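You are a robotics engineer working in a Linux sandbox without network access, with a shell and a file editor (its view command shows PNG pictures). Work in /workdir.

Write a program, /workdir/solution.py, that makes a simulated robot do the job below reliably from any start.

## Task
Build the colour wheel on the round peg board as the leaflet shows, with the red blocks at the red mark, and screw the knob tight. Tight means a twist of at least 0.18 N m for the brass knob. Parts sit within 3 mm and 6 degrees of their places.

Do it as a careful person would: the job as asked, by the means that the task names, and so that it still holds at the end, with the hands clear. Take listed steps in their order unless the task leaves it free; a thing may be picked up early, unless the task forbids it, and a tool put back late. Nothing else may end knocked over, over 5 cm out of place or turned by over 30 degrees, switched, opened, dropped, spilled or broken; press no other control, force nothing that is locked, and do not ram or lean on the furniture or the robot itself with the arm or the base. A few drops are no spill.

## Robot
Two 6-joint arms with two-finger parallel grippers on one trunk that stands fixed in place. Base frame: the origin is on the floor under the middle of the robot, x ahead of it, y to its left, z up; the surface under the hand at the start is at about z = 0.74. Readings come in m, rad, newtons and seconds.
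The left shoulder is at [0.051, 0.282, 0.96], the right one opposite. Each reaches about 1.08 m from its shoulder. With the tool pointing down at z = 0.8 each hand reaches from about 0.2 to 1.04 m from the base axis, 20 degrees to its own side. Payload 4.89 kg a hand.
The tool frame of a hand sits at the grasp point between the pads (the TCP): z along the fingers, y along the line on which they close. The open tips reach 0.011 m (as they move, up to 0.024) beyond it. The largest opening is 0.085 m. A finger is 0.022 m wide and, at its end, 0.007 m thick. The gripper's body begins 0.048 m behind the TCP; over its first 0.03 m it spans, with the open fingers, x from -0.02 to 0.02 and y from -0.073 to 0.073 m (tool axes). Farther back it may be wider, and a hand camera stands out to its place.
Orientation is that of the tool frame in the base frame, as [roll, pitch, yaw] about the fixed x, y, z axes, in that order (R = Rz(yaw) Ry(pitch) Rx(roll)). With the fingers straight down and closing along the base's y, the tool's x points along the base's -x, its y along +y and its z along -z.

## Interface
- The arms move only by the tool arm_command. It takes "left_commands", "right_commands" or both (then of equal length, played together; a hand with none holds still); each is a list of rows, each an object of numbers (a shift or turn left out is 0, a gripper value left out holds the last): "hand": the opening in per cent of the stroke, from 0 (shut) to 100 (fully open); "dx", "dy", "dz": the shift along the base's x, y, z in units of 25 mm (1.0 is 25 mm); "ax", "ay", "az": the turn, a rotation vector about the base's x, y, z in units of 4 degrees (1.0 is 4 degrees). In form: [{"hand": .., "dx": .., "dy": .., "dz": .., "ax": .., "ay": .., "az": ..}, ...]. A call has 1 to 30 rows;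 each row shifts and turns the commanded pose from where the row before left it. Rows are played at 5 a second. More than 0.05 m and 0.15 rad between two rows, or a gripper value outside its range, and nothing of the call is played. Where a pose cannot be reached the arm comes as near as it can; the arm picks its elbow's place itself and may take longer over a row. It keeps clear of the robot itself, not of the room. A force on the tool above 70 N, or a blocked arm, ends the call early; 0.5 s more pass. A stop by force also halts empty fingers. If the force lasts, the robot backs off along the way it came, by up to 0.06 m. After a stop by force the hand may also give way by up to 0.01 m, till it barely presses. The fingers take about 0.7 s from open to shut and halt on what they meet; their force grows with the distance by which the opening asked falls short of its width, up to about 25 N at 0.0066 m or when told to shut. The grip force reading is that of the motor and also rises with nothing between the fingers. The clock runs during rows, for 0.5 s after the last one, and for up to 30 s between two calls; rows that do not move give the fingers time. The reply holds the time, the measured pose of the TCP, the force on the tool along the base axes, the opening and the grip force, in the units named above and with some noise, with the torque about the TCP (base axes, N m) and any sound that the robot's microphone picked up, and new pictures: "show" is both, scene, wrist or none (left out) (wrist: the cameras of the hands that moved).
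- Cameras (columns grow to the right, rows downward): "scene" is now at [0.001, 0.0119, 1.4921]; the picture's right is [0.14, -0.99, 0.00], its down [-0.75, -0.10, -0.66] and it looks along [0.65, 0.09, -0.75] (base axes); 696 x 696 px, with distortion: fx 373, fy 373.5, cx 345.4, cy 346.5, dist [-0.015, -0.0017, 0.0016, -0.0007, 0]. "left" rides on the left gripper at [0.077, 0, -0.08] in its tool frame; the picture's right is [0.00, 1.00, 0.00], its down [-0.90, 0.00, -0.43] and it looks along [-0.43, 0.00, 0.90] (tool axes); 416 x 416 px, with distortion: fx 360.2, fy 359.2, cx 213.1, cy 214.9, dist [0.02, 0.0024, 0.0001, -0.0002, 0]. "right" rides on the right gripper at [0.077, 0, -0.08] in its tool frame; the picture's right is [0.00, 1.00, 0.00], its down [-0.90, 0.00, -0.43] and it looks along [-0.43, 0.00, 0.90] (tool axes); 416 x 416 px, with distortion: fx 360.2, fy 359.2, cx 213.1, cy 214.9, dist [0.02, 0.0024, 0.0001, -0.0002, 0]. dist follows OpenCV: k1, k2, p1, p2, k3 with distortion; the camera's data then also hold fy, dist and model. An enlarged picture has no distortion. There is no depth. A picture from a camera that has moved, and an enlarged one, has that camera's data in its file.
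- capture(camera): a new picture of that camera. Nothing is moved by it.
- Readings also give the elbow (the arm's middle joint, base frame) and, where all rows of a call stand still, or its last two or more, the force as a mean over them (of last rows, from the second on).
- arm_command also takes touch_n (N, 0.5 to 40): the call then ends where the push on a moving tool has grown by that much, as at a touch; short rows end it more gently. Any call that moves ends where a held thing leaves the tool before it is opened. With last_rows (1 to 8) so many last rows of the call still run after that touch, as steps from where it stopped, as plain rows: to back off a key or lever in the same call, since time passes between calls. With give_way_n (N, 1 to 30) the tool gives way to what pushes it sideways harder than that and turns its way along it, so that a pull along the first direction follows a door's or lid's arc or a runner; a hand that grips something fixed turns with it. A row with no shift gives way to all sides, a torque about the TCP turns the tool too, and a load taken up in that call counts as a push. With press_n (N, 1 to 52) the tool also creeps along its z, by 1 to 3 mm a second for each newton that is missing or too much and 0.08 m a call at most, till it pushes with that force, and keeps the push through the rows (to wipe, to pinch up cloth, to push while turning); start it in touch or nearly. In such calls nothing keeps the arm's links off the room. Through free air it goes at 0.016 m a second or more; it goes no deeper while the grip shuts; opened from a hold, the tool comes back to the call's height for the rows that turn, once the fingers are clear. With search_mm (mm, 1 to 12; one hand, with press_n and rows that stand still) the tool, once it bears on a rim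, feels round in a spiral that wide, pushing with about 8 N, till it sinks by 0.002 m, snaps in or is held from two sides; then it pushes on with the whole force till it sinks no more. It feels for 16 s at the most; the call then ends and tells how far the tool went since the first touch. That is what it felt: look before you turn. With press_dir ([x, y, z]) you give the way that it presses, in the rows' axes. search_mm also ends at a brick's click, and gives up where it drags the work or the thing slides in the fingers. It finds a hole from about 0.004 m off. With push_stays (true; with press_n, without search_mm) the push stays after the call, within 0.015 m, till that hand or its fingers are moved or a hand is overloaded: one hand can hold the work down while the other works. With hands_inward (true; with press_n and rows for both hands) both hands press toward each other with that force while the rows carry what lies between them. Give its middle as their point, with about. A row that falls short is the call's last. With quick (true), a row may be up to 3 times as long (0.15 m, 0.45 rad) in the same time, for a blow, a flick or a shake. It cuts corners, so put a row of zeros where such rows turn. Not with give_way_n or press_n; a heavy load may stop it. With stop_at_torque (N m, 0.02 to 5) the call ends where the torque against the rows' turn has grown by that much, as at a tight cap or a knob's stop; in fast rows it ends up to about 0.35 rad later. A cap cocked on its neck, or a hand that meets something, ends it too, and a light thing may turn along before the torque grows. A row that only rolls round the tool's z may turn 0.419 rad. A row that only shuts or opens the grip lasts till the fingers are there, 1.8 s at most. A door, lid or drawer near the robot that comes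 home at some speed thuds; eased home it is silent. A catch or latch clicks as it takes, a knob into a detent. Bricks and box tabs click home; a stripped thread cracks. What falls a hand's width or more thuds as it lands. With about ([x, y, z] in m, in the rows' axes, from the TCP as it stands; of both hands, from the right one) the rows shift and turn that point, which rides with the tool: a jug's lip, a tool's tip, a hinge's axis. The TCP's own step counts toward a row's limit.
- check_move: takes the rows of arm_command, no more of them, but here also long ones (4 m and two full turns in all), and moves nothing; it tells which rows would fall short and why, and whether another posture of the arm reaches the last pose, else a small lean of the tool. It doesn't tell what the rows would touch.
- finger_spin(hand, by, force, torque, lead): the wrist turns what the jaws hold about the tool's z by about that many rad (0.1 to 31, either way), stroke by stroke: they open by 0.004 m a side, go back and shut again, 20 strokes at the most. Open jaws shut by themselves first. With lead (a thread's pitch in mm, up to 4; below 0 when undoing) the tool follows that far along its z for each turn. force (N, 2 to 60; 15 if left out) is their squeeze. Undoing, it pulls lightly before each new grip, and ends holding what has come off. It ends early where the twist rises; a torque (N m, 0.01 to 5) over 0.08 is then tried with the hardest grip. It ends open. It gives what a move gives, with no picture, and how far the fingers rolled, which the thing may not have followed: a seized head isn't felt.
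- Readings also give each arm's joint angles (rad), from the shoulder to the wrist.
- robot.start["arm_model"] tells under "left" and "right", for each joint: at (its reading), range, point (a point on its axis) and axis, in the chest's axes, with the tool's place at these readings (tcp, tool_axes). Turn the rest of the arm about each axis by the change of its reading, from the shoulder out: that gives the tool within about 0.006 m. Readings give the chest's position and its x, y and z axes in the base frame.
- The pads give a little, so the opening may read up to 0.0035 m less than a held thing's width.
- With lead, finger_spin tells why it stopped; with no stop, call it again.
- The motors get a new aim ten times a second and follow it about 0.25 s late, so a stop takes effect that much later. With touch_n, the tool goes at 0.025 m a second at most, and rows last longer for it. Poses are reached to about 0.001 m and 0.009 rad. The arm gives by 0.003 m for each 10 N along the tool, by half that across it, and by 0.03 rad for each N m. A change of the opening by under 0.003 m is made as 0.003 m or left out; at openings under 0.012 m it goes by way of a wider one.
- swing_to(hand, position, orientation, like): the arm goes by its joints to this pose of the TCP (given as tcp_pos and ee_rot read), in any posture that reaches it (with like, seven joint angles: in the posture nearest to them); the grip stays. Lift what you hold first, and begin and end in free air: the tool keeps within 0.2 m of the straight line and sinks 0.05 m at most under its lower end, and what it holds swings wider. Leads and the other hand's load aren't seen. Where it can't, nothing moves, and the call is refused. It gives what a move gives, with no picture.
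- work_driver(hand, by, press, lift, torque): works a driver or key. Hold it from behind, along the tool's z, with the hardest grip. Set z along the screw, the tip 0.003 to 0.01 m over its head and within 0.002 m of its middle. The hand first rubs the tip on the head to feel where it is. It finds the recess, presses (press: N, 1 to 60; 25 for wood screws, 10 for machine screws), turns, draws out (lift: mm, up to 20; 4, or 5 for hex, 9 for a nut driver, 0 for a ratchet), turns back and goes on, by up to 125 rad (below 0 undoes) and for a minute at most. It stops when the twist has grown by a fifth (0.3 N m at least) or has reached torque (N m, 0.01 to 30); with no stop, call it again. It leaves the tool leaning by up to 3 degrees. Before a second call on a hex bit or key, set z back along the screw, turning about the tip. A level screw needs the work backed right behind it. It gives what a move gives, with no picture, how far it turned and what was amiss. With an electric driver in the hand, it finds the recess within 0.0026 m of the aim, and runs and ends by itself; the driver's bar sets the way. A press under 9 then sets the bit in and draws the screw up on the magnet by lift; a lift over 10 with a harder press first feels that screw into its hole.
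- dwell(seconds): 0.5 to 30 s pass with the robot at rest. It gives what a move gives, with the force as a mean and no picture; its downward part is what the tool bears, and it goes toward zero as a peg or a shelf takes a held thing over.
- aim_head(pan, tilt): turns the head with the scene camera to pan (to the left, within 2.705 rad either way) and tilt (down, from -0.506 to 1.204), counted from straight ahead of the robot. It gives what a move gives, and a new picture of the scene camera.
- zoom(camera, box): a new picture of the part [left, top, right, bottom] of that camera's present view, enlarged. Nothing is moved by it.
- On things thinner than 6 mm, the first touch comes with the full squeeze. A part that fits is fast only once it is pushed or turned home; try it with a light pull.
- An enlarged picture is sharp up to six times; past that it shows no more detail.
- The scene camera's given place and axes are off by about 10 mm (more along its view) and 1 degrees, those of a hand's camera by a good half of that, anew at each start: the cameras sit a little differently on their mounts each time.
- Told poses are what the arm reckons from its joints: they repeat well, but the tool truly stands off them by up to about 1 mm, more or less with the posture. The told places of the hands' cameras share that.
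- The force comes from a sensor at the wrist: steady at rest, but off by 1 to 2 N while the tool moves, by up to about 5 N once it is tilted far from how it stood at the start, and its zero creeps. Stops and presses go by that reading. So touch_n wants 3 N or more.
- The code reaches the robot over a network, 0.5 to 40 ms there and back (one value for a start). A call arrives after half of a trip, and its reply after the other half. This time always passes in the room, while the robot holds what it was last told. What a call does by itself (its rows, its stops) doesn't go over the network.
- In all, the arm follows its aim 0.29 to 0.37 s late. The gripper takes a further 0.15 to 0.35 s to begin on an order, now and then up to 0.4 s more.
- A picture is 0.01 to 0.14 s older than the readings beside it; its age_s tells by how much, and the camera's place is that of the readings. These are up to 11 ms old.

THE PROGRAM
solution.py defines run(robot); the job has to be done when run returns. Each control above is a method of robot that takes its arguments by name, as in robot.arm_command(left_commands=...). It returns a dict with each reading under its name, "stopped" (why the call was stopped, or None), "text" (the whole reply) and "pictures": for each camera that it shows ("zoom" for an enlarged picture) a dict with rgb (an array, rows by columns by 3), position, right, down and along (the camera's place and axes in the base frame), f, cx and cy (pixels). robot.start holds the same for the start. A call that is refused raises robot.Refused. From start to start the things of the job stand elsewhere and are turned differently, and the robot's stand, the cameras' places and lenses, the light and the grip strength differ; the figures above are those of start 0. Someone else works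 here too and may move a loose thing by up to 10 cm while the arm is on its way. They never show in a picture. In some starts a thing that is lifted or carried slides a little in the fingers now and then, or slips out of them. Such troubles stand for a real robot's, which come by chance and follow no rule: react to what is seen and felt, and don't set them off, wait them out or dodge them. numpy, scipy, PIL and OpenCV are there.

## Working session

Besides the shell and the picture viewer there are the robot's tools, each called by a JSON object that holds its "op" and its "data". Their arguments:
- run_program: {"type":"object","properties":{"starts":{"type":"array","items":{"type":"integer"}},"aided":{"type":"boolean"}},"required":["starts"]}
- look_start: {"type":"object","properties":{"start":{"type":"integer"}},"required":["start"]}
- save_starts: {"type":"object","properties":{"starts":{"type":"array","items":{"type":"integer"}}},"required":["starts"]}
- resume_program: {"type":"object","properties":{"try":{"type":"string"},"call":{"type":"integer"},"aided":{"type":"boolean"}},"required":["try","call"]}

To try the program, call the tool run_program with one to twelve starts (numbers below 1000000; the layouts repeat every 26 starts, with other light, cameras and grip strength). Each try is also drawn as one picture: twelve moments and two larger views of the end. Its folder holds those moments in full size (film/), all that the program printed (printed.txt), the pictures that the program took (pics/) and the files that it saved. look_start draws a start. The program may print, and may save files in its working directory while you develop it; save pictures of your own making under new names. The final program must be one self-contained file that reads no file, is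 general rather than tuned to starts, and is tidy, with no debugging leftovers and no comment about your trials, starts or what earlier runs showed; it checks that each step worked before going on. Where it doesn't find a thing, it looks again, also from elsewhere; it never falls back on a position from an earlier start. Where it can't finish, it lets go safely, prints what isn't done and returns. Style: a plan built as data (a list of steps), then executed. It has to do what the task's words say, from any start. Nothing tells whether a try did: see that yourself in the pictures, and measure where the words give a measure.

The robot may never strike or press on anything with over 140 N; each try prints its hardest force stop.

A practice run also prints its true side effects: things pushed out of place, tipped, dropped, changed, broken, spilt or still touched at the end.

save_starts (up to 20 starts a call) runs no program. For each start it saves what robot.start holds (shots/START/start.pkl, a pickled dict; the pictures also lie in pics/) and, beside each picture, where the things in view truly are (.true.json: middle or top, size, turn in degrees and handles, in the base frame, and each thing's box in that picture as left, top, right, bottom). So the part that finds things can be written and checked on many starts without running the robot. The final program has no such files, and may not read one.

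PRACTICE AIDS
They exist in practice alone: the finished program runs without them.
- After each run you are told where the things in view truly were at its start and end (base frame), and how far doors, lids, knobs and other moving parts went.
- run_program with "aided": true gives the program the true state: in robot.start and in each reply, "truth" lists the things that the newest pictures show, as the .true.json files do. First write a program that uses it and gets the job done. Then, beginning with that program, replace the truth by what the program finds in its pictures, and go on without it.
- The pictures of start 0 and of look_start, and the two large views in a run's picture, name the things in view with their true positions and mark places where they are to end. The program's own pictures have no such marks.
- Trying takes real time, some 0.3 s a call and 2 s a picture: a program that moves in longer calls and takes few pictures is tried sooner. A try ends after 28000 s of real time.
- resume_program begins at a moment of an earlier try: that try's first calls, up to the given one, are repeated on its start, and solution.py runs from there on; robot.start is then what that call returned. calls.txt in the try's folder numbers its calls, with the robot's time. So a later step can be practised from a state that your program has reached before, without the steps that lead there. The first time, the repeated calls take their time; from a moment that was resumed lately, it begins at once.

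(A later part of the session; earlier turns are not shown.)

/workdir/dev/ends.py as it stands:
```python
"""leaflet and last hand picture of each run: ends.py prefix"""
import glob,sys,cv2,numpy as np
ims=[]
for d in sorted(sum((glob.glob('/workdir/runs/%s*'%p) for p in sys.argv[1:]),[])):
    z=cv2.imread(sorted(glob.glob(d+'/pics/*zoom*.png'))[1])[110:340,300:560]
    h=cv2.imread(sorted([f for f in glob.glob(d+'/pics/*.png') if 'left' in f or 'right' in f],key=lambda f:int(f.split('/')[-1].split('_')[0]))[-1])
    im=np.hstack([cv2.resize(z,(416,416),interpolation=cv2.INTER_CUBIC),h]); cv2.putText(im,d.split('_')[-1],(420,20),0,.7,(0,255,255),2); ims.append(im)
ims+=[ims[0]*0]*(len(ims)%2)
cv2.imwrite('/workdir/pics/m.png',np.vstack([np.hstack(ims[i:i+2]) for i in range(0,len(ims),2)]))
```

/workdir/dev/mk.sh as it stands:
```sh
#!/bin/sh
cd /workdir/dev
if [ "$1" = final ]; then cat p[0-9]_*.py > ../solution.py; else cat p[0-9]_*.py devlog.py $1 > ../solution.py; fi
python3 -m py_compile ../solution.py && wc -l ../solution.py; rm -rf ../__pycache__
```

{"op": "run_program", "data": {"starts": [16,17,18,19,20,21,22,23,24,25]}}

```text
start 16: the program ran to its end; ended at 1124 s after 596 calls; force stops 0; side effects: none; picture: runs/038_start16/film.png
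truly, at the start (base frame, m): round peg board middle [0.827, 0.137, 0.79], turned -87.0 degrees; deep red block middle [0.653, 0.271, 0.749], turned -83.0 degrees; deep orange block middle [0.669, 0.385, 0.749], turned 18.0 degrees; deep yellow block middle [0.947, 0.425, 0.749], turned 98.0 degrees; deep green block middle [0.756, 0.342, 0.749], turned -93.0 degrees; deep teal block middle [0.829, 0.364, 0.749], turned -59.0 degrees; deep blue block middle [0.63, 0.485, 0.749], turned 80.0 degrees; deep purple block middle [0.725, 0.52, 0.749], turned 115.0 degrees; deep pink block middle [0.941, 0.322, 0.749], turned -96.0 degrees; pale red block middle [0.973, -0.148, 0.755], turned -109.0 degrees; pale orange block middle [1.025, -0.026, 0.755], turned 0.0 degrees; pale yellow block middle [0.67, -0.1, 0.755], turned 126.0 degrees; pale green block middle [0.697, -0.191, 0.755], turned 33.0 degrees; pale teal block middle [0.775, -0.051, 0.755], turned -107.0 degrees; pale blue block middle [0.633, 0.085, 0.755], turned 172.0 degrees; pale purple block middle [0.891, -0.085, 0.755], turned -95.0 degrees
truly, at the end (base frame, m): round peg board middle [0.889, 0.102, 0.79], turned -87.0 degrees; deep red block middle [0.807, 0.099, 0.769], turned 93.0 degrees; deep orange block middle [0.834, 0.042, 0.769], turned 137.0 degrees; deep yellow block middle [0.893, 0.021, 0.769], turned -178.0 degrees; deep green block middle [0.949, 0.047, 0.769], turned -132.0 degrees; deep teal block middle [0.971, 0.107, 0.769], turned -87.0 degrees; deep blue block middle [0.944, 0.163, 0.769], turned -42.0 degrees; deep purple block middle [0.884, 0.184, 0.769], turned 3.0 degrees; deep pink block middle [0.828, 0.157, 0.769], turned 47.0 degrees; pale red block middle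 [0.842, 0.1, 0.775], turned 93.0 degrees; pale orange block middle [0.857, 0.068, 0.775], turned 137.0 degrees; pale yellow block middle [0.89, 0.057, 0.775], turned -177.0 degrees; pale green block middle [0.922, 0.071, 0.775], turned -132.0 degrees; pale teal block middle [0.935, 0.105, 0.775], turned -88.0 degrees; pale blue block middle [0.92, 0.137, 0.775], turned -43.0 degrees; pale purple block middle [0.886, 0.149, 0.775], turned 3.0 degrees
calibrate the left camera: the left camera's pictures of the board do not agree
fit the deep red block: stopped in row 7 (left hand): the held thing left the tool; the commanded pose is now the measured one
fit the pale orange block: stopped in row 5 (left hand): the held thing left the tool; the commanded pose is now the measured one
fit the pale blue block: stopped in row 6 (left hand): the held thing left the tool; the commanded pose is now the measured one
The brass knob took a twist of 0.32 N m.
The wheel is built and the knob is tight.

start 17: the program ran to its end; ended at 897 s after 472 calls; force stops 0; side effects: none; picture: runs/038_start17/film.png
truly, at the start (base frame, m): round peg board middle [0.876, 0.031, 0.79], turned 178.0 degrees; deep red block middle [0.7, 0.012, 0.749], turned -94.0 degrees; deep orange block middle [0.722, 0.216, 0.749], turned -114.0 degrees; deep yellow block middle [0.928, 0.363, 0.749], turned -99.0 degrees; deep green block middle [0.86, 0.229, 0.749], turned -105.0 degrees; deep teal block middle [0.853, 0.335, 0.749], turned -114.0 degrees; deep blue block middle [0.669, 0.319, 0.749], turned 91.0 degrees; deep purple block middle [0.777, 0.368, 0.749], turned -77.0 degrees; deep pink block middle [0.937, 0.252, 0.749], turned -71.0 degrees; pale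 red block middle [0.952, -0.261, 0.755], turned -28.0 degrees; pale orange block middle [0.973, -0.168, 0.755], turned -157.0 degrees; pale yellow block middle [0.7, -0.188, 0.755], turned 92.0 degrees; pale green block middle [0.9, -0.173, 0.755], turned -65.0 degrees; pale teal block middle [0.704, -0.096, 0.755], turned -91.0 degrees; pale blue block middle [0.65, -0.081, 0.755], turned 108.0 degrees; pale purple block middle [0.779, -0.176, 0.755], turned -85.0 degrees
truly, at the end (base frame, m): round peg board middle [0.856, 0.032, 0.79], turned 178.0 degrees; deep red block middle [0.858, 0.113, 0.769], turned -2.0 degrees; deep orange block middle [0.8, 0.091, 0.769], turned 43.0 degrees; deep yellow block middle [0.774, 0.034, 0.769], turned 88.0 degrees; deep green block middle [0.796, -0.025, 0.769], turned 133.0 degrees; deep teal block middle [0.854, -0.05, 0.769], turned 178.0 degrees; deep blue block middle [0.912, -0.028, 0.769], turned -136.0 degrees; deep purple block middle [0.938, 0.029, 0.769], turned -92.0 degrees; deep pink block middle [0.916, 0.088, 0.769], turned -47.0 degrees; pale red block middle [0.858, 0.077, 0.775], turned -2.0 degrees; pale orange block middle [0.824, 0.065, 0.775], turned 43.0 degrees; pale yellow block middle [0.81, 0.033, 0.775], turned 88.0 degrees; pale green block middle [0.822, 0.0, 0.775], turned 133.0 degrees; pale teal block middle [0.854, -0.015, 0.775], turned 179.0 degrees; pale blue block middle [0.888, -0.002, 0.775], turned -136.0 degrees; pale purple block middle [0.903, 0.03, 0.775], turned -92.0 degrees
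fit the deep yellow block: stopped in row 2 (left hand): the held thing left the tool; the commanded pose is now the measured one
fit the pale orange block: stopped in row 2 (right hand): the held thing left the tool; the commanded pose is now the measured one
The brass knob took a twist of 0.28 N m.
The wheel is built and the knob is tight.

start 18: the program ran to its end; ended at 1124 s after 621 calls; force stops 0; side effects: none; picture: runs/038_start18/film.png
truly, at the start (base frame, m): round peg board middle [0.83, 0.07, 0.79], turned -90.0 degrees; deep red block middle [0.657, 0.276, 0.749], turned -13.0 degrees; deep orange block middle [0.775, 0.248, 0.749], turned 87.0 degrees; deep yellow block middle [1.051, 0.436, 0.749], turned -109.0 degrees; deep green block middle [0.832, 0.277, 0.749], turned -92.0 degrees; deep teal block middle [0.909, 0.376, 0.749], turned -57.0 degrees; deep blue block middle [0.684, 0.384, 0.749], turned -72.0 degrees; deep purple block middle [0.794, 0.406, 0.749], turned -67.0 degrees; deep pink block middle [0.917, 0.24, 0.749], turned -157.0 degrees; pale red block middle [1.065, -0.158, 0.755], turned -98.0 degrees; pale orange block middle [0.966, -0.124, 0.755], turned 141.0 degrees; pale yellow block middle [0.668, -0.216, 0.755], turned -154.0 degrees; pale green block middle [0.849, -0.265, 0.755], turned 163.0 degrees; pale teal block middle [0.746, -0.103, 0.755], turned -64.0 degrees; pale blue block middle [0.766, -0.193, 0.755], turned -60.0 degrees; pale purple block middle [0.897, -0.095, 0.755], turned -73.0 degrees
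truly, at the end (base frame, m): round peg board middle [0.828, 0.072, 0.79], turned -90.0 degrees; deep red block middle [0.746, 0.072, 0.769], turned 90.0 degrees; deep orange block middle [0.77, 0.014, 0.769], turned 135.0 degrees; deep yellow block middle [0.828, -0.01, 0.769], turned -180.0 degrees; deep green block middle [0.886, 0.014, 0.769], turned -135.0 degrees; deep teal block middle [0.91, 0.071, 0.769], turned -90.0 degrees; deep blue block middle [0.886, 0.129, 0.769], turned -45.0 degrees; deep purple block middle [0.828, 0.154, 0.769], turned 0.0 degrees; deep pink block middle [0.77, 0.13, 0.769], turned 45.0 degrees; pale red block middle [0.782, 0.072, 0.775], turned 90.0 degrees; pale orange block middle [0.796, 0.039, 0.775], turned 135.0 degrees; pale yellow block middle [0.828, 0.025, 0.775], turned -180.0 degrees; pale green block middle [0.86, 0.039, 0.775], turned -135.0 degrees; pale teal block middle [0.874, 0.072, 0.775], turned -90.0 degrees; pale blue block middle [0.86, 0.104, 0.775], turned -45.0 degrees; pale purple block middle [0.828, 0.118, 0.775], turned 0.0 degrees
fit the pale red block: the pale red block has slid in the fingers
fit the pale orange block: the pale orange block has slid in the fingers
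fit the pale orange block: stopped in row 11 (right hand): the held thing left the tool; the commanded pose is now the measured one
fit the pale teal block: the pale teal block is not where it was
fit the pale blue block: stopped in row 7 (left hand): the held thing left the tool; the commanded pose is now the measured one
fit the pale blue block: the pale blue block has slid in the fingers
fit the pale purple block: the fingers did not get round the pale purple block
The brass knob took a twist of 0.28 N m.
The wheel is built and the knob is tight.

start 19: the program ran to its end; ended at 784 s after 411 calls; force stops 0; side effects: none; picture: runs/038_start19/film.png
truly, at the start (base frame, m): round peg board middle [0.812, 0.04, 0.79], turned -90.0 degrees; deep red block middle [0.677, 0.232, 0.749], turned 11.0 degrees; deep orange block middle [0.779, 0.248, 0.749], turned 99.0 degrees; deep yellow block middle [1.019, 0.34, 0.749], turned 55.0 degrees; deep green block middle [0.869, 0.223, 0.749], turned 103.0 degrees; deep teal block middle [0.848, 0.366, 0.749], turned -136.0 degrees; deep blue block middle [0.64, 0.337, 0.749], turned -97.0 degrees; deep purple block middle [0.755, 0.356, 0.749], turned 93.0 degrees; deep pink block middle [0.931, 0.252, 0.749], turned -91.0 degrees; pale red block middle [0.958, -0.274, 0.755], turned 42.0 degrees; pale orange block middle [0.962, -0.126, 0.755], turned -26.0 degrees; pale yellow block middle [0.639, -0.22, 0.755], turned -110.0 degrees; pale green block middle [0.723, -0.233, 0.755], turned -178.0 degrees; pale teal block middle [0.759, -0.157, 0.755], turned -91.0 degrees; pale blue block middle [0.627, -0.137, 0.755], turned 81.0 degrees; pale purple block middle [0.868, -0.132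, 0.755], turned -114.0 degrees
truly, at the end (base frame, m): round peg board middle [0.812, 0.042, 0.79], turned -90.0 degrees; deep red block middle [0.731, 0.042, 0.769], turned 89.0 degrees; deep orange block middle [0.754, -0.016, 0.769], turned 134.0 degrees; deep yellow block middle [0.812, -0.04, 0.769], turned 179.0 degrees; deep green block middle [0.87, -0.017, 0.769], turned -135.0 degrees; deep teal block middle [0.894, 0.041, 0.769], turned -91.0 degrees; deep blue block middle [0.871, 0.099, 0.769], turned -46.0 degrees; deep purple block middle [0.813, 0.123, 0.769], turned -1.0 degrees; deep pink block middle [0.755, 0.1, 0.769], turned 44.0 degrees; pale red block middle [0.766, 0.042, 0.775], turned 90.0 degrees; pale orange block middle [0.78, 0.01, 0.775], turned 134.0 degrees; pale yellow block middle [0.812, -0.004, 0.775], turned 179.0 degrees; pale green block middle [0.844, 0.009, 0.775], turned -136.0 degrees; pale teal block middle [0.859, 0.041, 0.775], turned -91.0 degrees; pale blue block middle [0.845, 0.074, 0.775], turned -46.0 degrees; pale purple block middle [0.813, 0.088, 0.775], turned -1.0 degrees
The brass knob took a twist of 0.25 N m.
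The wheel is built and the knob is tight.

start 20: the program ran to its end; ended at 945 s after 493 calls; force stops 0; side effects: none; picture: runs/038_start20/film.png
truly, at the start (base frame, m): round peg board middle [0.844, 0.138, 0.79], turned -88.0 degrees; deep red block middle [0.653, 0.261, 0.749], turned -25.0 degrees; deep orange block middle [0.753, 0.343, 0.749], turned -101.0 degrees; deep yellow block middle [0.954, 0.475, 0.749], turned 48.0 degrees; deep green block middle [0.831, 0.337, 0.749], turned -116.0 degrees; deep teal block middle [0.867, 0.444, 0.749], turned -95.0 degrees; deep blue block middle [0.654, 0.402, 0.749], turned -16.0 degrees; deep purple block middle [0.739, 0.48, 0.749], turned -89.0 degrees; deep pink block middle [0.978, 0.336, 0.749], turned 57.0 degrees; pale red block middle [1.054, -0.171, 0.755], turned -23.0 degrees; pale orange block middle [0.784, -0.042, 0.755], turned -65.0 degrees; pale yellow block middle [0.659, -0.174, 0.755], turned -110.0 degrees; pale green block middle [0.749, -0.223, 0.755], turned 46.0 degrees; pale teal block middle [0.77, -0.11, 0.755], turned 170.0 degrees; pale blue block middle [0.699, -0.056, 0.755], turned 166.0 degrees; pale purple block middle [0.928, -0.043, 0.755], turned -51.0 degrees
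truly, at the end (base frame, m): round peg board middle [0.89, 0.115, 0.79], turned -85.0 degrees; deep red block middle [0.808, 0.108, 0.769], turned 95.0 degrees; deep orange block middle [0.838, 0.053, 0.769], turned 142.0 degrees; deep yellow block middle [0.898, 0.034, 0.769], turned -175.0 degrees; deep green block middle [0.953, 0.063, 0.769], turned -130.0 degrees; deep teal block middle [0.972, 0.123, 0.769], turned -85.0 degrees; deep blue block middle [0.943, 0.178, 0.769], turned -40.0 degrees; deep purple block middle [0.882, 0.197, 0.769], turned 5.0 degrees; deep pink block middle [0.827, 0.168, 0.769], turned 50.0 degrees; pale red block middle [0.844, 0.111, 0.775], turned 96.0 degrees; pale orange block middle [0.86, 0.079, 0.775], turned 141.0 degrees; pale yellow block middle [0.894, 0.07, 0.775], turned -175.0 degrees; pale green block middle [0.925, 0.086, 0.775], turned -130.0 degrees; pale teal block middle [0.936, 0.12, 0.775], turned -84.0 degrees; pale blue block middle [0.92, 0.151, 0.775], turned -39.0 degrees; pale purple block middle [0.886, 0.161, 0.775], turned 6.0 degrees
calibrate the left camera: the left camera's pictures of the board do not agree
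fit the pale red block: the pale red block cannot go to its seat as it is held
The brass knob took a twist of 0.26 N m.
The wheel is built and the knob is tight.

start 21: the program ran to its end; ended at 150 s after 101 calls; force stops 0; side effects: none; picture: runs/038_start21/film.png
truly, at the start (base frame, m): round peg board middle [0.814, 0.1, 0.79], turned -91.0 degrees; deep red block middle [0.679, 0.351, 0.749], turned -94.0 degrees; deep orange block middle [0.761, 0.296, 0.749], turned -73.0 degrees; deep yellow block middle [1.082, 0.411, 0.749], turned 14.0 degrees; deep green block middle [0.868, 0.327, 0.749], turned -51.0 degrees; deep teal block middle [0.933, 0.477, 0.749], turned -72.0 degrees; deep blue block middle [0.661, 0.502, 0.749], turned -86.0 degrees; deep purple block middle [0.788, 0.484, 0.749], turned -82.0 degrees; deep pink block middle [1.005, 0.313, 0.749], turned 105.0 degrees; pale red block middle [0.904, -0.185, 0.755], turned 126.0 degrees; pale orange block middle [0.934, -0.074, 0.755], turned 176.0 degrees; pale yellow block middle [0.616, -0.177, 0.755], turned -95.0 degrees; pale green block middle [0.733, -0.198, 0.755], turned -53.0 degrees; pale teal block middle [0.716, -0.105, 0.755], turned -124.0 degrees; pale blue block middle [0.653, 0.015, 0.755], turned 94.0 degrees; pale purple block middle [0.858, -0.077, 0.755], turned -171.0 degrees
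truly, at the end (base frame, m): round peg board middle [0.785, 0.092, 0.79], turned -89.0 degrees; deep red block middle [0.703, 0.091, 0.769], turned 91.0 degrees; deep orange block middle [0.727, 0.033, 0.769], turned 136.0 degrees; deep yellow block middle [1.082, 0.411, 0.749], turned 14.0 degrees; deep green block middle [0.868, 0.327, 0.749], turned -51.0 degrees; deep teal block middle [0.933, 0.477, 0.749], turned -72.0 degrees; deep blue block middle [0.661, 0.502, 0.749], turned -86.0 degrees; deep purple block middle [0.788, 0.484, 0.749], turned -82.0 degrees; deep pink block middle [1.005, 0.313, 0.749], turned 105.0 degrees; pale red block middle [0.904, -0.185, 0.755], turned 126.0 degrees; pale orange block middle [0.934, -0.074, 0.755], turned 176.0 degrees; pale yellow block middle [0.616, -0.177, 0.755], turned -95.0 degrees; pale green block middle [0.733, -0.198, 0.755], turned -53.0 degrees; pale teal block middle [0.716, -0.105, 0.755], turned -124.0 degrees; pale blue block middle [0.653, 0.015, 0.755], turned 94.0 degrees; pale purple block middle [0.858, -0.077, 0.755], turned -171.0 degrees
Stopped: no hand can get at the deep yellow block. Not done: fit the deep yellow block; fit the deep green block; fit the deep teal block; fit the deep blue block; fit the deep purple block; fit the deep pink block; fit the pale red block; fit the pale orange block; fit the pale yellow block; fit the pale green block; fit the pale teal block; fit the pale blue block; fit the pale purple block; fit the pale pink block; fit the black hub; fit the grey disc; fit the white disc; fit the brass knob; screw the knob tight; check the wheel; stand clear

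start 22: the program ran to its end; ended at 872 s after 431 calls; force stops 0; side effects: none; picture: runs/038_start22/film.png
truly, at the start (base frame, m): round peg board middle [0.807, 0.093, 0.79], turned -91.0 degrees; deep red block middle [0.629, 0.228, 0.749], turned -97.0 degrees; deep orange block middle [0.744, 0.287, 0.749], turned -96.0 degrees; deep yellow block middle [1.022, 0.382, 0.749], turned -100.0 degrees; deep green block middle [0.807, 0.281, 0.749], turned -85.0 degrees; deep teal block middle [0.841, 0.392, 0.749], turned -90.0 degrees; deep blue block middle [0.648, 0.431, 0.749], turned 30.0 degrees; deep purple block middle [0.754, 0.431, 0.749], turned 147.0 degrees; deep pink block middle [0.926, 0.306, 0.749], turned 62.0 degrees; pale red block middle [0.904, -0.223, 0.755], turned -69.0 degrees; pale orange block middle [0.922, -0.114, 0.755], turned -136.0 degrees; pale yellow block middle [0.645, -0.224, 0.755], turned -63.0 degrees; pale green block middle [0.728, -0.235, 0.755], turned 92.0 degrees; pale teal block middle [0.814, -0.167, 0.755], turned -87.0 degrees; pale blue block middle [0.737, -0.112, 0.755], turned 84.0 degrees; pale purple block middle [0.832, -0.074, 0.755], turned -23.0 degrees
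truly, at the end (base frame, m): round peg board middle [0.757, 0.09, 0.79], turned -93.0 degrees; deep red block middle [0.676, 0.094, 0.769], turned 87.0 degrees; deep orange block middle [0.697, 0.036, 0.769], turned 132.0 degrees; deep yellow block middle [0.753, 0.009, 0.769], turned 177.0 degrees; deep green block middle [0.812, 0.03, 0.769], turned -138.0 degrees; deep teal block middle [0.839, 0.087, 0.769], turned -93.0 degrees; deep blue block middle [0.818, 0.145, 0.769], turned -48.0 degrees; deep purple block middle [0.762, 0.172, 0.769], turned -3.0 degrees; deep pink block middle [0.702, 0.151, 0.769], turned 42.0 degrees; pale red block middle [0.711, 0.093, 0.775], turned 87.0 degrees; pale orange block middle [0.723, 0.059, 0.775], turned 132.0 degrees; pale yellow block middle [0.754, 0.044, 0.775], turned 177.0 degrees; pale green block middle [0.788, 0.056, 0.775], turned -138.0 degrees; pale teal block middle [0.803, 0.088, 0.775], turned -93.0 degrees; pale blue block middle [0.792, 0.121, 0.775], turned -48.0 degrees; pale purple block middle [0.759, 0.137, 0.775], turned -3.0 degrees
fit the grey disc: stopped in row 10 (right hand): the held thing left the tool; the commanded pose is now the measured one
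The brass knob took a twist of 0.27 N m.
The wheel is built and the knob is tight.

start 23: the program ran to its end; ended at 832 s after 437 calls; force stops 0; side effects: none; picture: runs/038_start23/film.png
truly, at the start (base frame, m): round peg board middle [0.846, 0.194, 0.79], turned -90.0 degrees; deep red block middle [0.659, 0.392, 0.749], turned -5.0 degrees; deep orange block middle [0.661, 0.295, 0.749], turned -106.0 degrees; deep yellow block middle [1.002, 0.506, 0.749], turned -55.0 degrees; deep green block middle [0.793, 0.379, 0.749], turned -96.0 degrees; deep teal block middle [0.873, 0.522, 0.749], turned 76.0 degrees; deep blue block middle [0.648, 0.531, 0.749], turned -95.0 degrees; deep purple block middle [0.744, 0.499, 0.749], turned -68.0 degrees; deep pink block middle [0.951, 0.403, 0.749], turned 55.0 degrees; pale red block middle [0.856, -0.168, 0.755], turned 94.0 degrees; pale orange block middle [0.917, 0.002, 0.755], turned -167.0 degrees; pale yellow block middle [0.697, -0.228, 0.755], turned -155.0 degrees; pale green block middle [0.727, -0.087, 0.755], turned 47.0 degrees; pale teal block middle [0.657, 0.093, 0.755], turned -60.0 degrees; pale blue block middle [0.679, -0.001, 0.755], turned -74.0 degrees; pale purple block middle [0.745, 0.006, 0.755], turned 161.0 degrees
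truly, at the end (base frame, m): round peg board middle [0.846, 0.194, 0.79], turned -90.0 degrees; deep red block middle [0.764, 0.194, 0.769], turned 90.0 degrees; deep orange block middle [0.788, 0.136, 0.769], turned 135.0 degrees; deep yellow block middle [0.846, 0.112, 0.769], turned -180.0 degrees; deep green block middle [0.904, 0.136, 0.769], turned -135.0 degrees; deep teal block middle [0.928, 0.194, 0.769], turned -90.0 degrees; deep blue block middle [0.904, 0.252, 0.769], turned -45.0 degrees; deep purple block middle [0.846, 0.276, 0.769], turned 0.0 degrees; deep pink block middle [0.788, 0.252, 0.769], turned 45.0 degrees; pale red block middle [0.8, 0.194, 0.775], turned 90.0 degrees; pale orange block middle [0.813, 0.162, 0.775], turned 135.0 degrees; pale yellow block middle [0.846, 0.148, 0.775], turned -180.0 degrees; pale green block middle [0.878, 0.162, 0.775], turned -135.0 degrees; pale teal block middle [0.892, 0.194, 0.775], turned -90.0 degrees; pale blue block middle [0.879, 0.227, 0.775], turned -45.0 degrees; pale purple block middle [0.846, 0.24, 0.775], turned 0.0 degrees
fit the deep orange block: the fingers did not get round the deep orange block
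fit the deep teal block: stopped in row 5 (left hand): the held thing left the tool; the commanded pose is now the measured one
fit the pale purple block: stopped in row 9 (left hand): the held thing left the tool; the commanded pose is now the measured one
The brass knob took a twist of 0.30 N m.
The wheel is built and the knob is tight.

start 24: the program ran to its end; ended at 866 s after 426 calls; force stops 0; side effects: none; picture: runs/038_start24/film.png
truly, at the start (base frame, m): round peg board middle [0.83, 0.12, 0.79], turned -90.0 degrees; deep red block middle [0.662, 0.302, 0.749], turned -163.0 degrees; deep orange block middle [0.767, 0.302, 0.749], turned -76.0 degrees; deep yellow block middle [0.915, 0.447, 0.749], turned -111.0 degrees; deep green block middle [0.855, 0.321, 0.749], turned -90.0 degrees; deep teal block middle [0.834, 0.428, 0.749], turned -97.0 degrees; deep blue block middle [0.678, 0.451, 0.749], turned -120.0 degrees; deep purple block middle [0.751, 0.404, 0.749], turned -93.0 degrees; deep pink block middle [0.936, 0.3, 0.749], turned 153.0 degrees; pale red block middle [1.017, -0.085, 0.755], turned -101.0 degrees; pale orange block middle [0.984, -0.001, 0.755], turned -95.0 degrees; pale yellow block middle [0.666, -0.079, 0.755], turned -3.0 degrees; pale green block middle [0.87, -0.165, 0.755], turned -57.0 degrees; pale teal block middle [0.765, -0.094, 0.755], turned 129.0 degrees; pale blue block middle [0.663, -0.016, 0.755], turned -41.0 degrees; pale purple block middle [0.835, -0.064, 0.755], turned -85.0 degrees
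truly, at the end (base frame, m): round peg board middle [0.83, 0.12, 0.79], turned -90.0 degrees; deep red block middle [0.748, 0.12, 0.769], turned 90.0 degrees; deep orange block middle [0.772, 0.062, 0.769], turned 135.0 degrees; deep yellow block middle [0.83, 0.038, 0.769], turned -180.0 degrees; deep green block middle [0.888, 0.062, 0.769], turned -135.0 degrees; deep teal block middle [0.912, 0.12, 0.769], turned -90.0 degrees; deep blue block middle [0.888, 0.177, 0.769], turned -45.0 degrees; deep purple block middle [0.83, 0.201, 0.769], turned 0.0 degrees; deep pink block middle [0.772, 0.178, 0.769], turned 45.0 degrees; pale red block middle [0.784, 0.12, 0.775], turned 90.0 degrees; pale orange block middle [0.797, 0.087, 0.775], turned 135.0 degrees; pale yellow block middle [0.829, 0.074, 0.775], turned -180.0 degrees; pale green block middle [0.863, 0.087, 0.775], turned -135.0 degrees; pale teal block middle [0.876, 0.12, 0.775], turned -90.0 degrees; pale blue block middle [0.862, 0.152, 0.775], turned -45.0 degrees; pale purple block middle [0.829, 0.166, 0.775], turned 0.0 degrees
fit the pale red block: the fingers did not get round the pale red block
The brass knob took a twist of 0.26 N m.
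The wheel is built and the knob is tight.

start 25: the program ran to its end; ended at 829 s after 430 calls; force stops 0; side effects: none; picture: runs/038_start25/film.png
truly, at the start (base frame, m): round peg board middle [0.831, 0.032, 0.79], turned -87.0 degrees; deep red block middle [0.634, 0.213, 0.749], turned -15.0 degrees; deep orange block middle [0.647, 0.116, 0.749], turned -130.0 degrees; deep yellow block middle [0.982, 0.371, 0.749], turned -157.0 degrees; deep green block middle [0.794, 0.238, 0.749], turned 18.0 degrees; deep teal block middle [0.893, 0.383, 0.749], turned -76.0 degrees; deep blue block middle [0.691, 0.306, 0.749], turned -126.0 degrees; deep purple block middle [0.775, 0.34, 0.749], turned -100.0 degrees; deep pink block middle [0.956, 0.232, 0.749], turned 34.0 degrees; pale red block middle [1.07, -0.209, 0.755], turned -122.0 degrees; pale orange block middle [0.907, -0.149, 0.755], turned -28.0 degrees; pale yellow block middle [0.755, -0.331, 0.755], turned -97.0 degrees; pale green block middle [0.725, -0.249, 0.755], turned -26.0 degrees; pale teal block middle [0.705, -0.156, 0.755], turned -97.0 degrees; pale blue block middle [0.631, 0.008, 0.755], turned 18.0 degrees; pale purple block middle [0.78, -0.176, 0.755], turned -70.0 degrees
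truly, at the end (base frame, m): round peg board middle [0.831, 0.032, 0.79], turned -87.0 degrees; deep red block middle [0.749, 0.027, 0.769], turned 93.0 degrees; deep orange block middle [0.777, -0.029, 0.769], turned 138.0 degrees; deep yellow block middle [0.836, -0.049, 0.769], turned -176.0 degrees; deep green block middle [0.893, -0.022, 0.769], turned -132.0 degrees; deep teal block middle [0.913, 0.037, 0.769], turned -87.0 degrees; deep blue block middle [0.886, 0.093, 0.769], turned -42.0 degrees; deep purple block middle [0.827, 0.114, 0.769], turned 3.0 degrees; deep pink block middle [0.77, 0.086, 0.769], turned 48.0 degrees; pale red block middle [0.785, 0.029, 0.775], turned 94.0 degrees; pale orange block middle [0.801, -0.002, 0.775], turned 139.0 degrees; pale yellow block middle [0.834, -0.015, 0.775], turned -177.0 degrees; pale green block middle [0.866, 0.001, 0.775], turned -132.0 degrees; pale teal block middle [0.877, 0.035, 0.775], turned -87.0 degrees; pale blue block middle [0.862, 0.067, 0.775], turned -42.0 degrees; pale purple block middle [0.828, 0.078, 0.775], turned 3.0 degrees
The brass knob took a twist of 0.29 N m.
The wheel is built and the knob is tight.
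```

```bash
cd /workdir/dev && python3 ends.py 038; ls ../runs/038_start21 ../runs/038_start21/pics | head -90 | tr '\n' ' '; cat common.py
```

```text
../runs/038_start21: calls.txt film film.png pics printed.txt solution.py  ../runs/038_start21/pics: 000_left.json 000_left.png 000_right.json 000_right.png 000_scene.json 000_scene.png 003_scene.json 003_scene.png 004_zoom.json 004_zoom.png 005_scene.json 005_scene.png 006_zoom.json 006_zoom.png 008_left.json 008_left.png 011_left.json 011_left.png 013_left.json 013_left.png 015_left.json 015_left.png 018_left.json 018_left.png 020_left.json 020_left.png 022_left.json 022_left.png 025_scene.json 025_scene.png 026_zoom.json 026_zoom.png 028_right.json 028_right.png 031_right.json 031_right.png 033_right.json 033_right.png 035_right.json 035_right.png 038_right.json 038_right.png 040_right.json 040_right.png 042_right.json 042_right.png 046_left.json 046_left.png 049_left.json 049_left.png 051_left.json 051_left.png 054_left.json 054_left.png 056_left.json 056_left.png 059_left.json 059_left.png 061_left.json 061_left.png 064_left.json 064_left.png 066_left.json 066_left.png 070_right.json 070_right.png 072_right.json 072_right.png 075_right.json 075_right.png 077_right.json 077_right.png 079_right.json 079_right.png 082_scene.json 082_scene.png 083_zoom.json 083_zoom.png 085_left.json 085_left.png 093_left.json import pickle, sys, time, glob, os
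for f in sorted(glob.glob('/workdir/dev/p[0-9]_*.py')): exec(compile(open(f).read(),f,'exec'))
np.set_printoptions(precision=2, suppress=True, linewidth=170)
def draw(view,items,scale=2):
    im=cv2.resize(view.rgb.astype(np.uint8),None,fx=scale,fy=scale,interpolation=cv2.INTER_CUBIC)
    for edges,frame,*b in items:
        for p in visible_edges(view,edges,frame,*b)[1]:
            cv2.circle(im,tuple(np.round((p+0.5)*scale-0.5).astype(int).tolist()),0,(0,255,0),-1)
    return im
def show(ims,cols,name='m',s=1):
    ims=list(ims)+[np.zeros_like(ims[0])]*(-len(ims)%cols)
    im=np.vstack([np.hstack(ims[i:i+cols]) for i in range(0,len(ims),cols)])
    cv2.imwrite(f'/workdir/pics/{name}.png',cv2.resize(im[...,::-1],None,fx=s,fy=s,interpolation=cv2.INTER_AREA))
```

View /workdir/runs/038_start21/film.png

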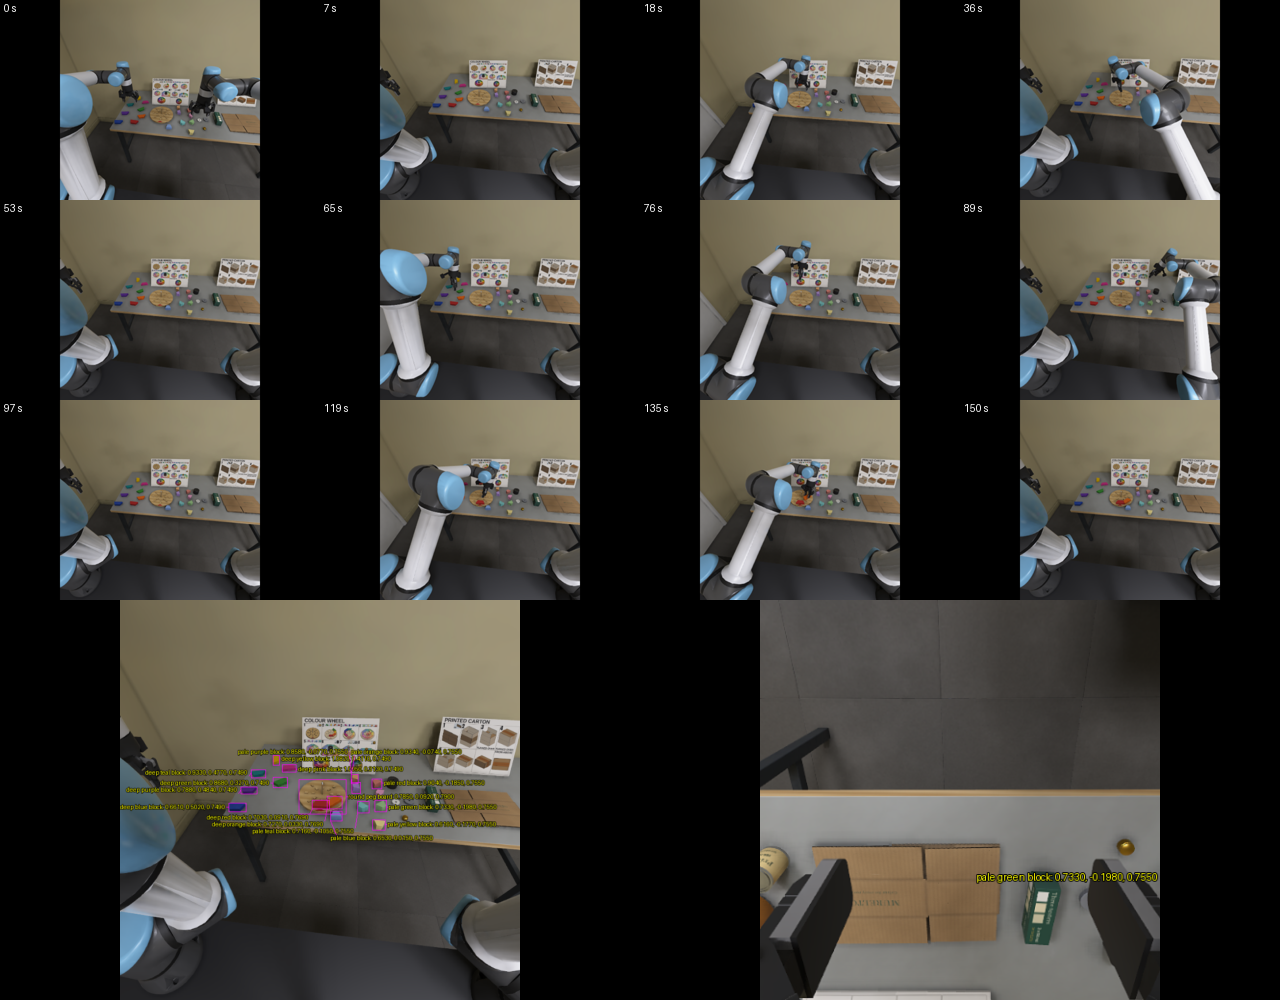

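View /workdir/pics/m.png

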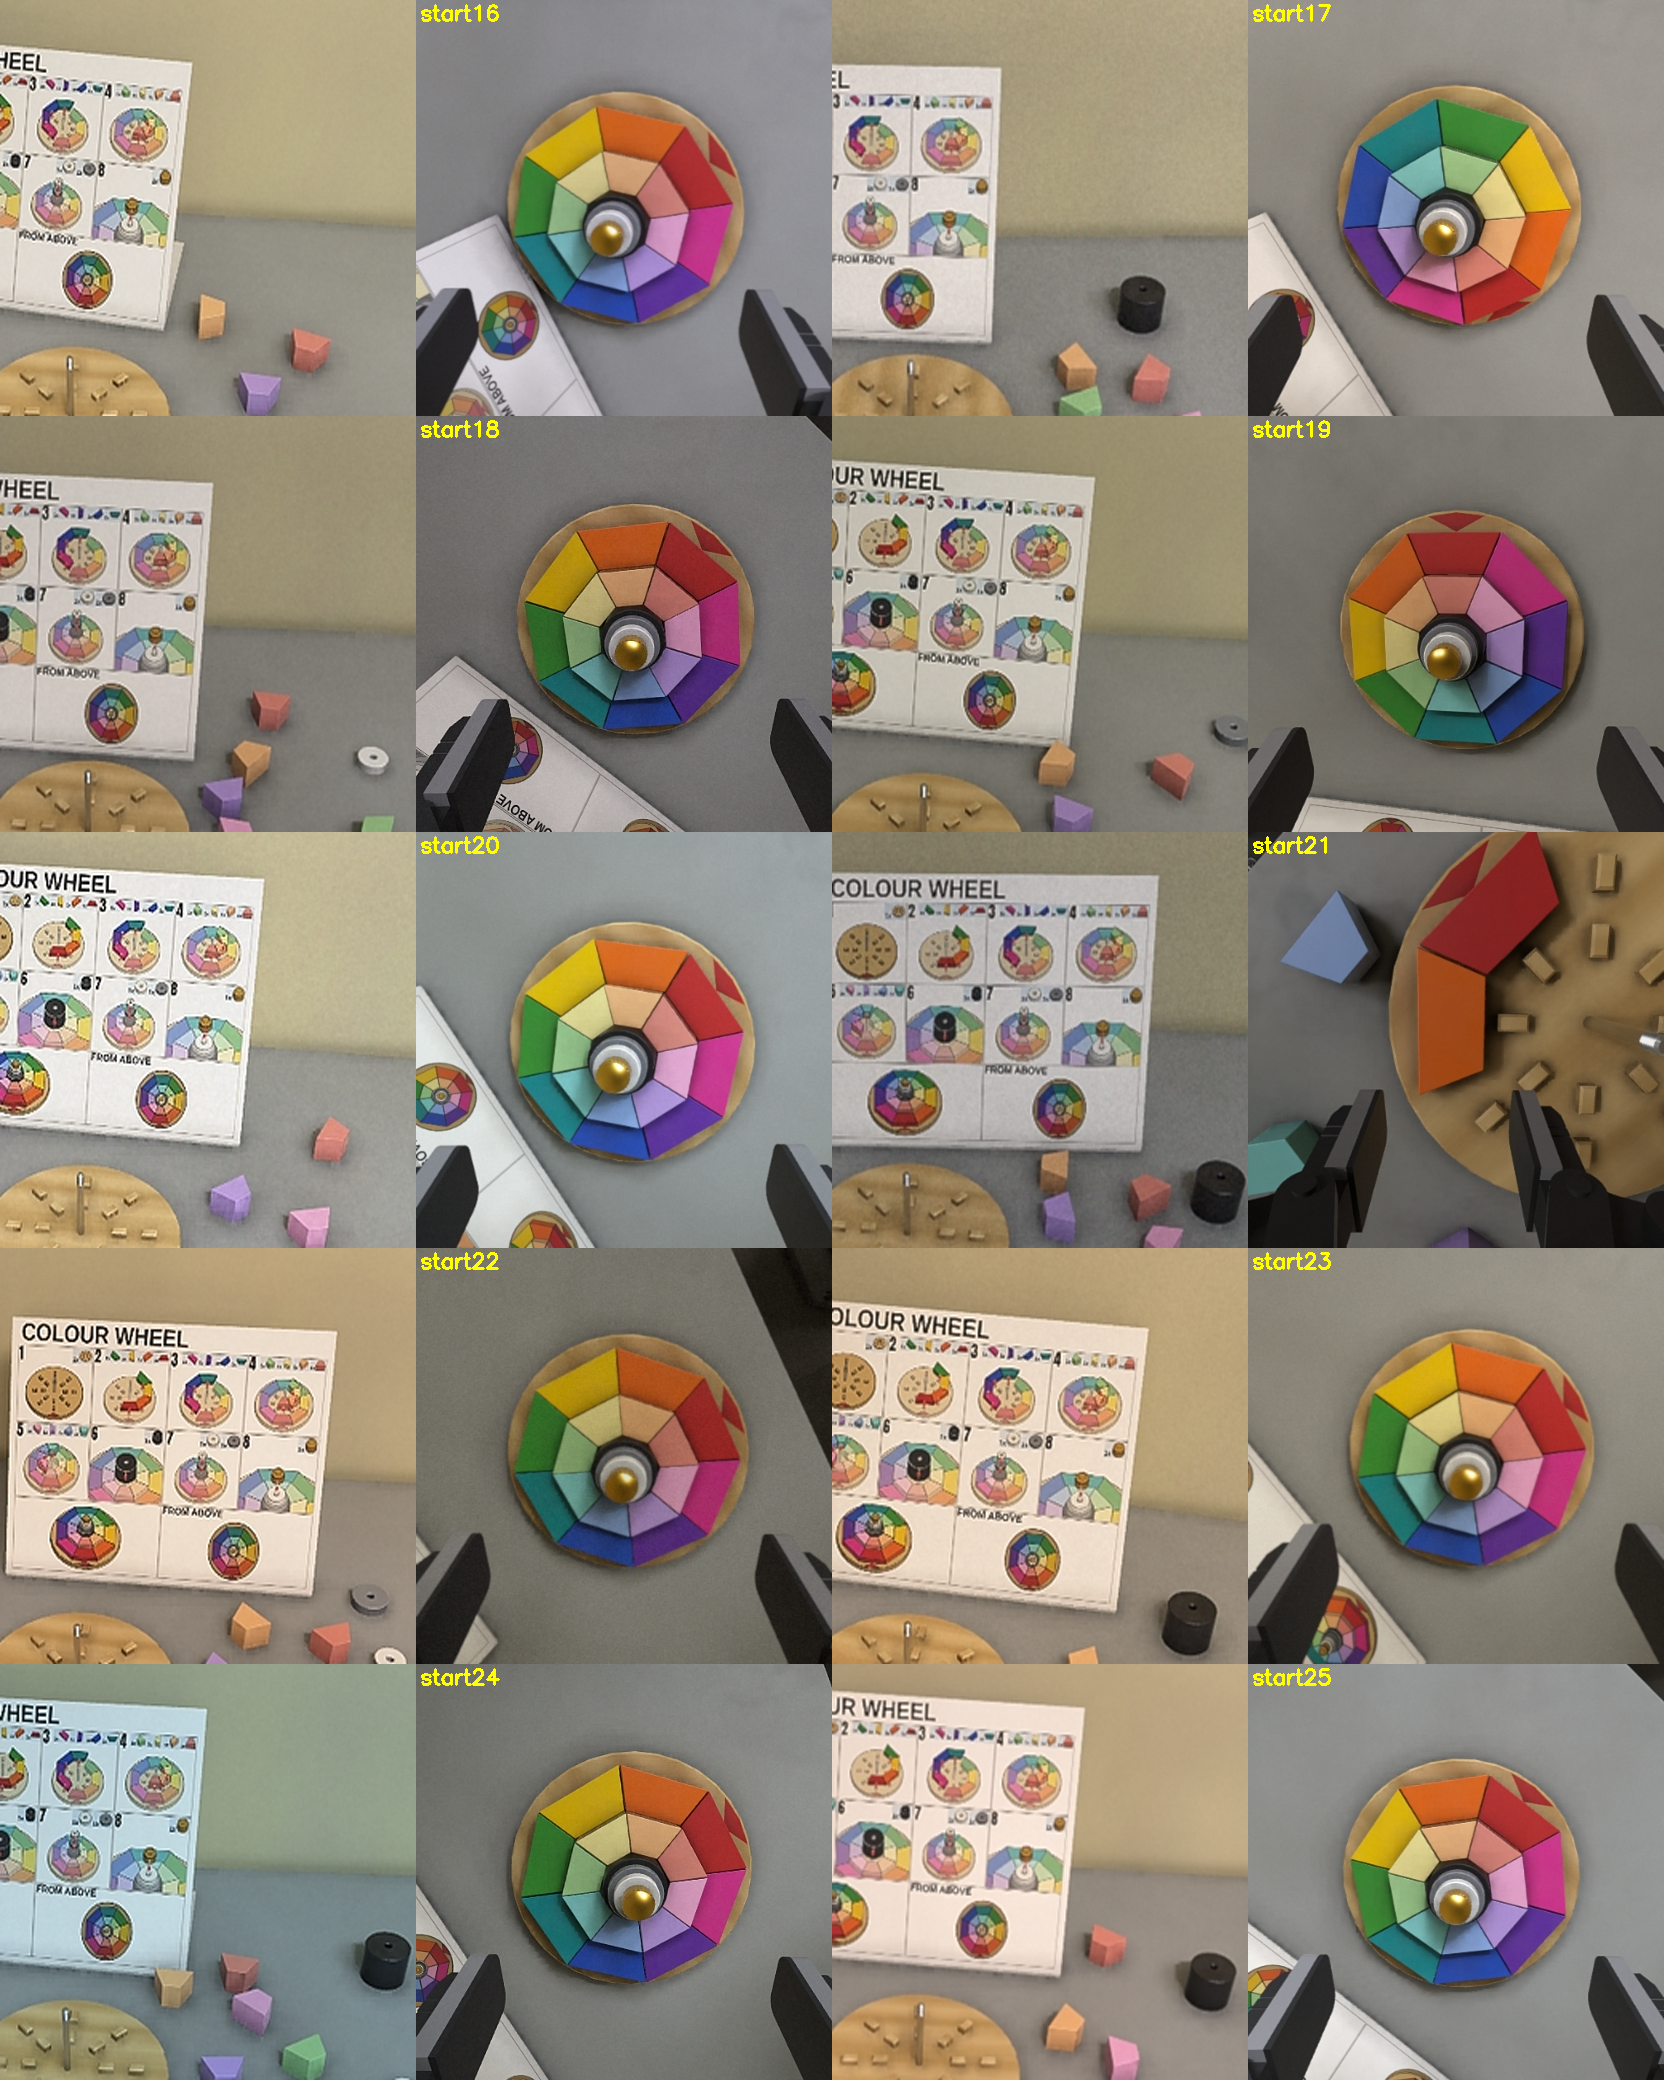

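```bash
cd /workdir/runs; sed -n '76,101p' 038_start21/calls.txt | cut -c1-150; echo; sed -n '72,96p' 038_start22/calls.txt | cut -c1-150; ls /workdir/shots | tr '\n' ' '
```

```text
76 106.8 s arm_command
77 112.2 s arm_command
78 112.2 s capture
79 113.3 s arm_command
80 115.8 s arm_command
81 117.1 s arm_command
82 118.6 s arm_command
83 118.6 s capture
84 122.2 s arm_command
85 122.2 s capture
86 123.3 s arm_command
87 125.2 s arm_command
88 127.2 s arm_command
89 128.3 s arm_command
90 134.6 s arm_command
91 134.6 s capture
92 135.8 s arm_command
93 138.6 s arm_command
94 139.9 s arm_command
95 141.3 s arm_command
96 141.4 s capture
97 143.3 s arm_command
98 144.9 s arm_command
99 145.8 s arm_command
100 147.2 s arm_command
101 150.4 s arm_command

72 103.7 s capture
73 104.8 s arm_command
74 106.9 s arm_command
75 108.8 s arm_command
76 109.9 s arm_command
77 115.4 s arm_command
78 115.5 s capture
79 116.6 s arm_command
80 119.1 s arm_command
81 120.4 s arm_command
82 121.9 s arm_command
83 121.9 s capture
84 125.1 s arm_command
85 125.1 s capture
86 126.2 s arm_command
87 128.3 s arm_command
88 130.3 s arm_command
89 131.4 s arm_command
90 137.1 s arm_command
91 137.1 s capture
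92 138.2 s arm_command
93 140.7 s arm_command
94 142.0 s arm_command
95 143.5 s arm_command
96 143.5 s capture
0 1 10 104 105 106 107 11 2 26 27 28 29 3 30 31 32 33 34 35 36 37 4 5 52 53 54 55 56 57 58 59 6 60 61 62 63 7 78 79 8 80 81 82 83 84 85 86 87 88 89 9 
```

```bash
cd /workdir/dev && ./mk.sh
```

```text
2094 ../solution.py
```

{"op": "save_starts", "data": {"starts": [12,13,14,15,16,17,18,19,20,21,22,23,24,25]}}

```text
shots/12: start.pkl, pics/000_scene.true.json, pics/000_right.true.json, pics/000_left.true.json
shots/13: start.pkl, pics/000_scene.true.json, pics/000_right.true.json, pics/000_left.true.json
shots/14: start.pkl, pics/000_scene.true.json, pics/000_right.true.json, pics/000_left.true.json
shots/15: start.pkl, pics/000_scene.true.json, pics/000_right.true.json, pics/000_left.true.json
shots/16: start.pkl, pics/000_scene.true.json, pics/000_right.true.json, pics/000_left.true.json
shots/17: start.pkl, pics/000_scene.true.json, pics/000_right.true.json, pics/000_left.true.json
shots/18: start.pkl, pics/000_scene.true.json, pics/000_right.true.json, pics/000_left.true.json
shots/19: start.pkl, pics/000_scene.true.json, pics/000_right.true.json, pics/000_left.true.json
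shots/20: start.pkl, pics/000_scene.true.json, pics/000_right.true.json, pics/000_left.true.json
shots/21: start.pkl, pics/000_scene.true.json, pics/000_right.true.json, pics/000_left.true.json
shots/22: start.pkl, pics/000_scene.true.json, pics/000_right.true.json, pics/000_left.true.json
shots/23: start.pkl, pics/000_scene.true.json, pics/000_right.true.json, pics/000_left.true.json
shots/24: start.pkl, pics/000_scene.true.json, pics/000_right.true.json, pics/000_left.true.json
shots/25: start.pkl, pics/000_scene.true.json, pics/000_right.true.json, pics/000_left.true.json
```

{"op": "run_program", "data": {"starts": [21]}}

```text
start 21: the program ran to its end; ended at 940 s after 479 calls; force stops 0; side effects: none; picture: runs/040_start21/film.png
truly, at the start (base frame, m): round peg board middle [0.814, 0.1, 0.79], turned -91.0 degrees; deep red block middle [0.679, 0.351, 0.749], turned -94.0 degrees; deep orange block middle [0.761, 0.296, 0.749], turned -73.0 degrees; deep yellow block middle [1.082, 0.411, 0.749], turned 14.0 degrees; deep green block middle [0.868, 0.327, 0.749], turned -51.0 degrees; deep teal block middle [0.933, 0.477, 0.749], turned -72.0 degrees; deep blue block middle [0.661, 0.502, 0.749], turned -86.0 degrees; deep purple block middle [0.788, 0.484, 0.749], turned -82.0 degrees; deep pink block middle [1.005, 0.313, 0.749], turned 105.0 degrees; pale red block middle [0.904, -0.185, 0.755], turned 126.0 degrees; pale orange block middle [0.934, -0.074, 0.755], turned 176.0 degrees; pale yellow block middle [0.616, -0.177, 0.755], turned -95.0 degrees; pale green block middle [0.733, -0.198, 0.755], turned -53.0 degrees; pale teal block middle [0.716, -0.105, 0.755], turned -124.0 degrees; pale blue block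 middle [0.653, 0.015, 0.755], turned 94.0 degrees; pale purple block middle [0.858, -0.077, 0.755], turned -171.0 degrees
truly, at the end (base frame, m): round peg board middle [0.814, 0.1, 0.79], turned -91.0 degrees; deep red block middle [0.733, 0.101, 0.769], turned 89.0 degrees; deep orange block middle [0.756, 0.043, 0.769], turned 134.0 degrees; deep yellow block middle [0.813, 0.018, 0.769], turned 179.0 degrees; deep green block middle [0.871, 0.041, 0.769], turned -136.0 degrees; deep teal block middle [0.896, 0.099, 0.769], turned -91.0 degrees; deep blue block middle [0.873, 0.157, 0.769], turned -46.0 degrees; deep purple block middle [0.815, 0.182, 0.769], turned -1.0 degrees; deep pink block middle [0.757, 0.159, 0.769], turned 44.0 degrees; pale red block middle [0.768, 0.101, 0.775], turned 89.0 degrees; pale orange block middle [0.781, 0.068, 0.775], turned 134.0 degrees; pale yellow block middle [0.813, 0.053, 0.775], turned 179.0 degrees; pale green block middle [0.846, 0.066, 0.775], turned -136.0 degrees; pale teal block middle [0.861, 0.099, 0.775], turned -91.0 degrees; pale blue block middle [0.847, 0.132, 0.775], turned -46.0 degrees; pale purple block middle [0.815, 0.146, 0.775], turned -1.0 degrees
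fit the pale pink block: stopped in row 8 (left hand): the held thing left the tool; the commanded pose is now the measured one
The brass knob took a twist of 0.28 N m.
The wheel is built and the knob is tight.
cpu 51 s, robot 940 s, 479 calls
```

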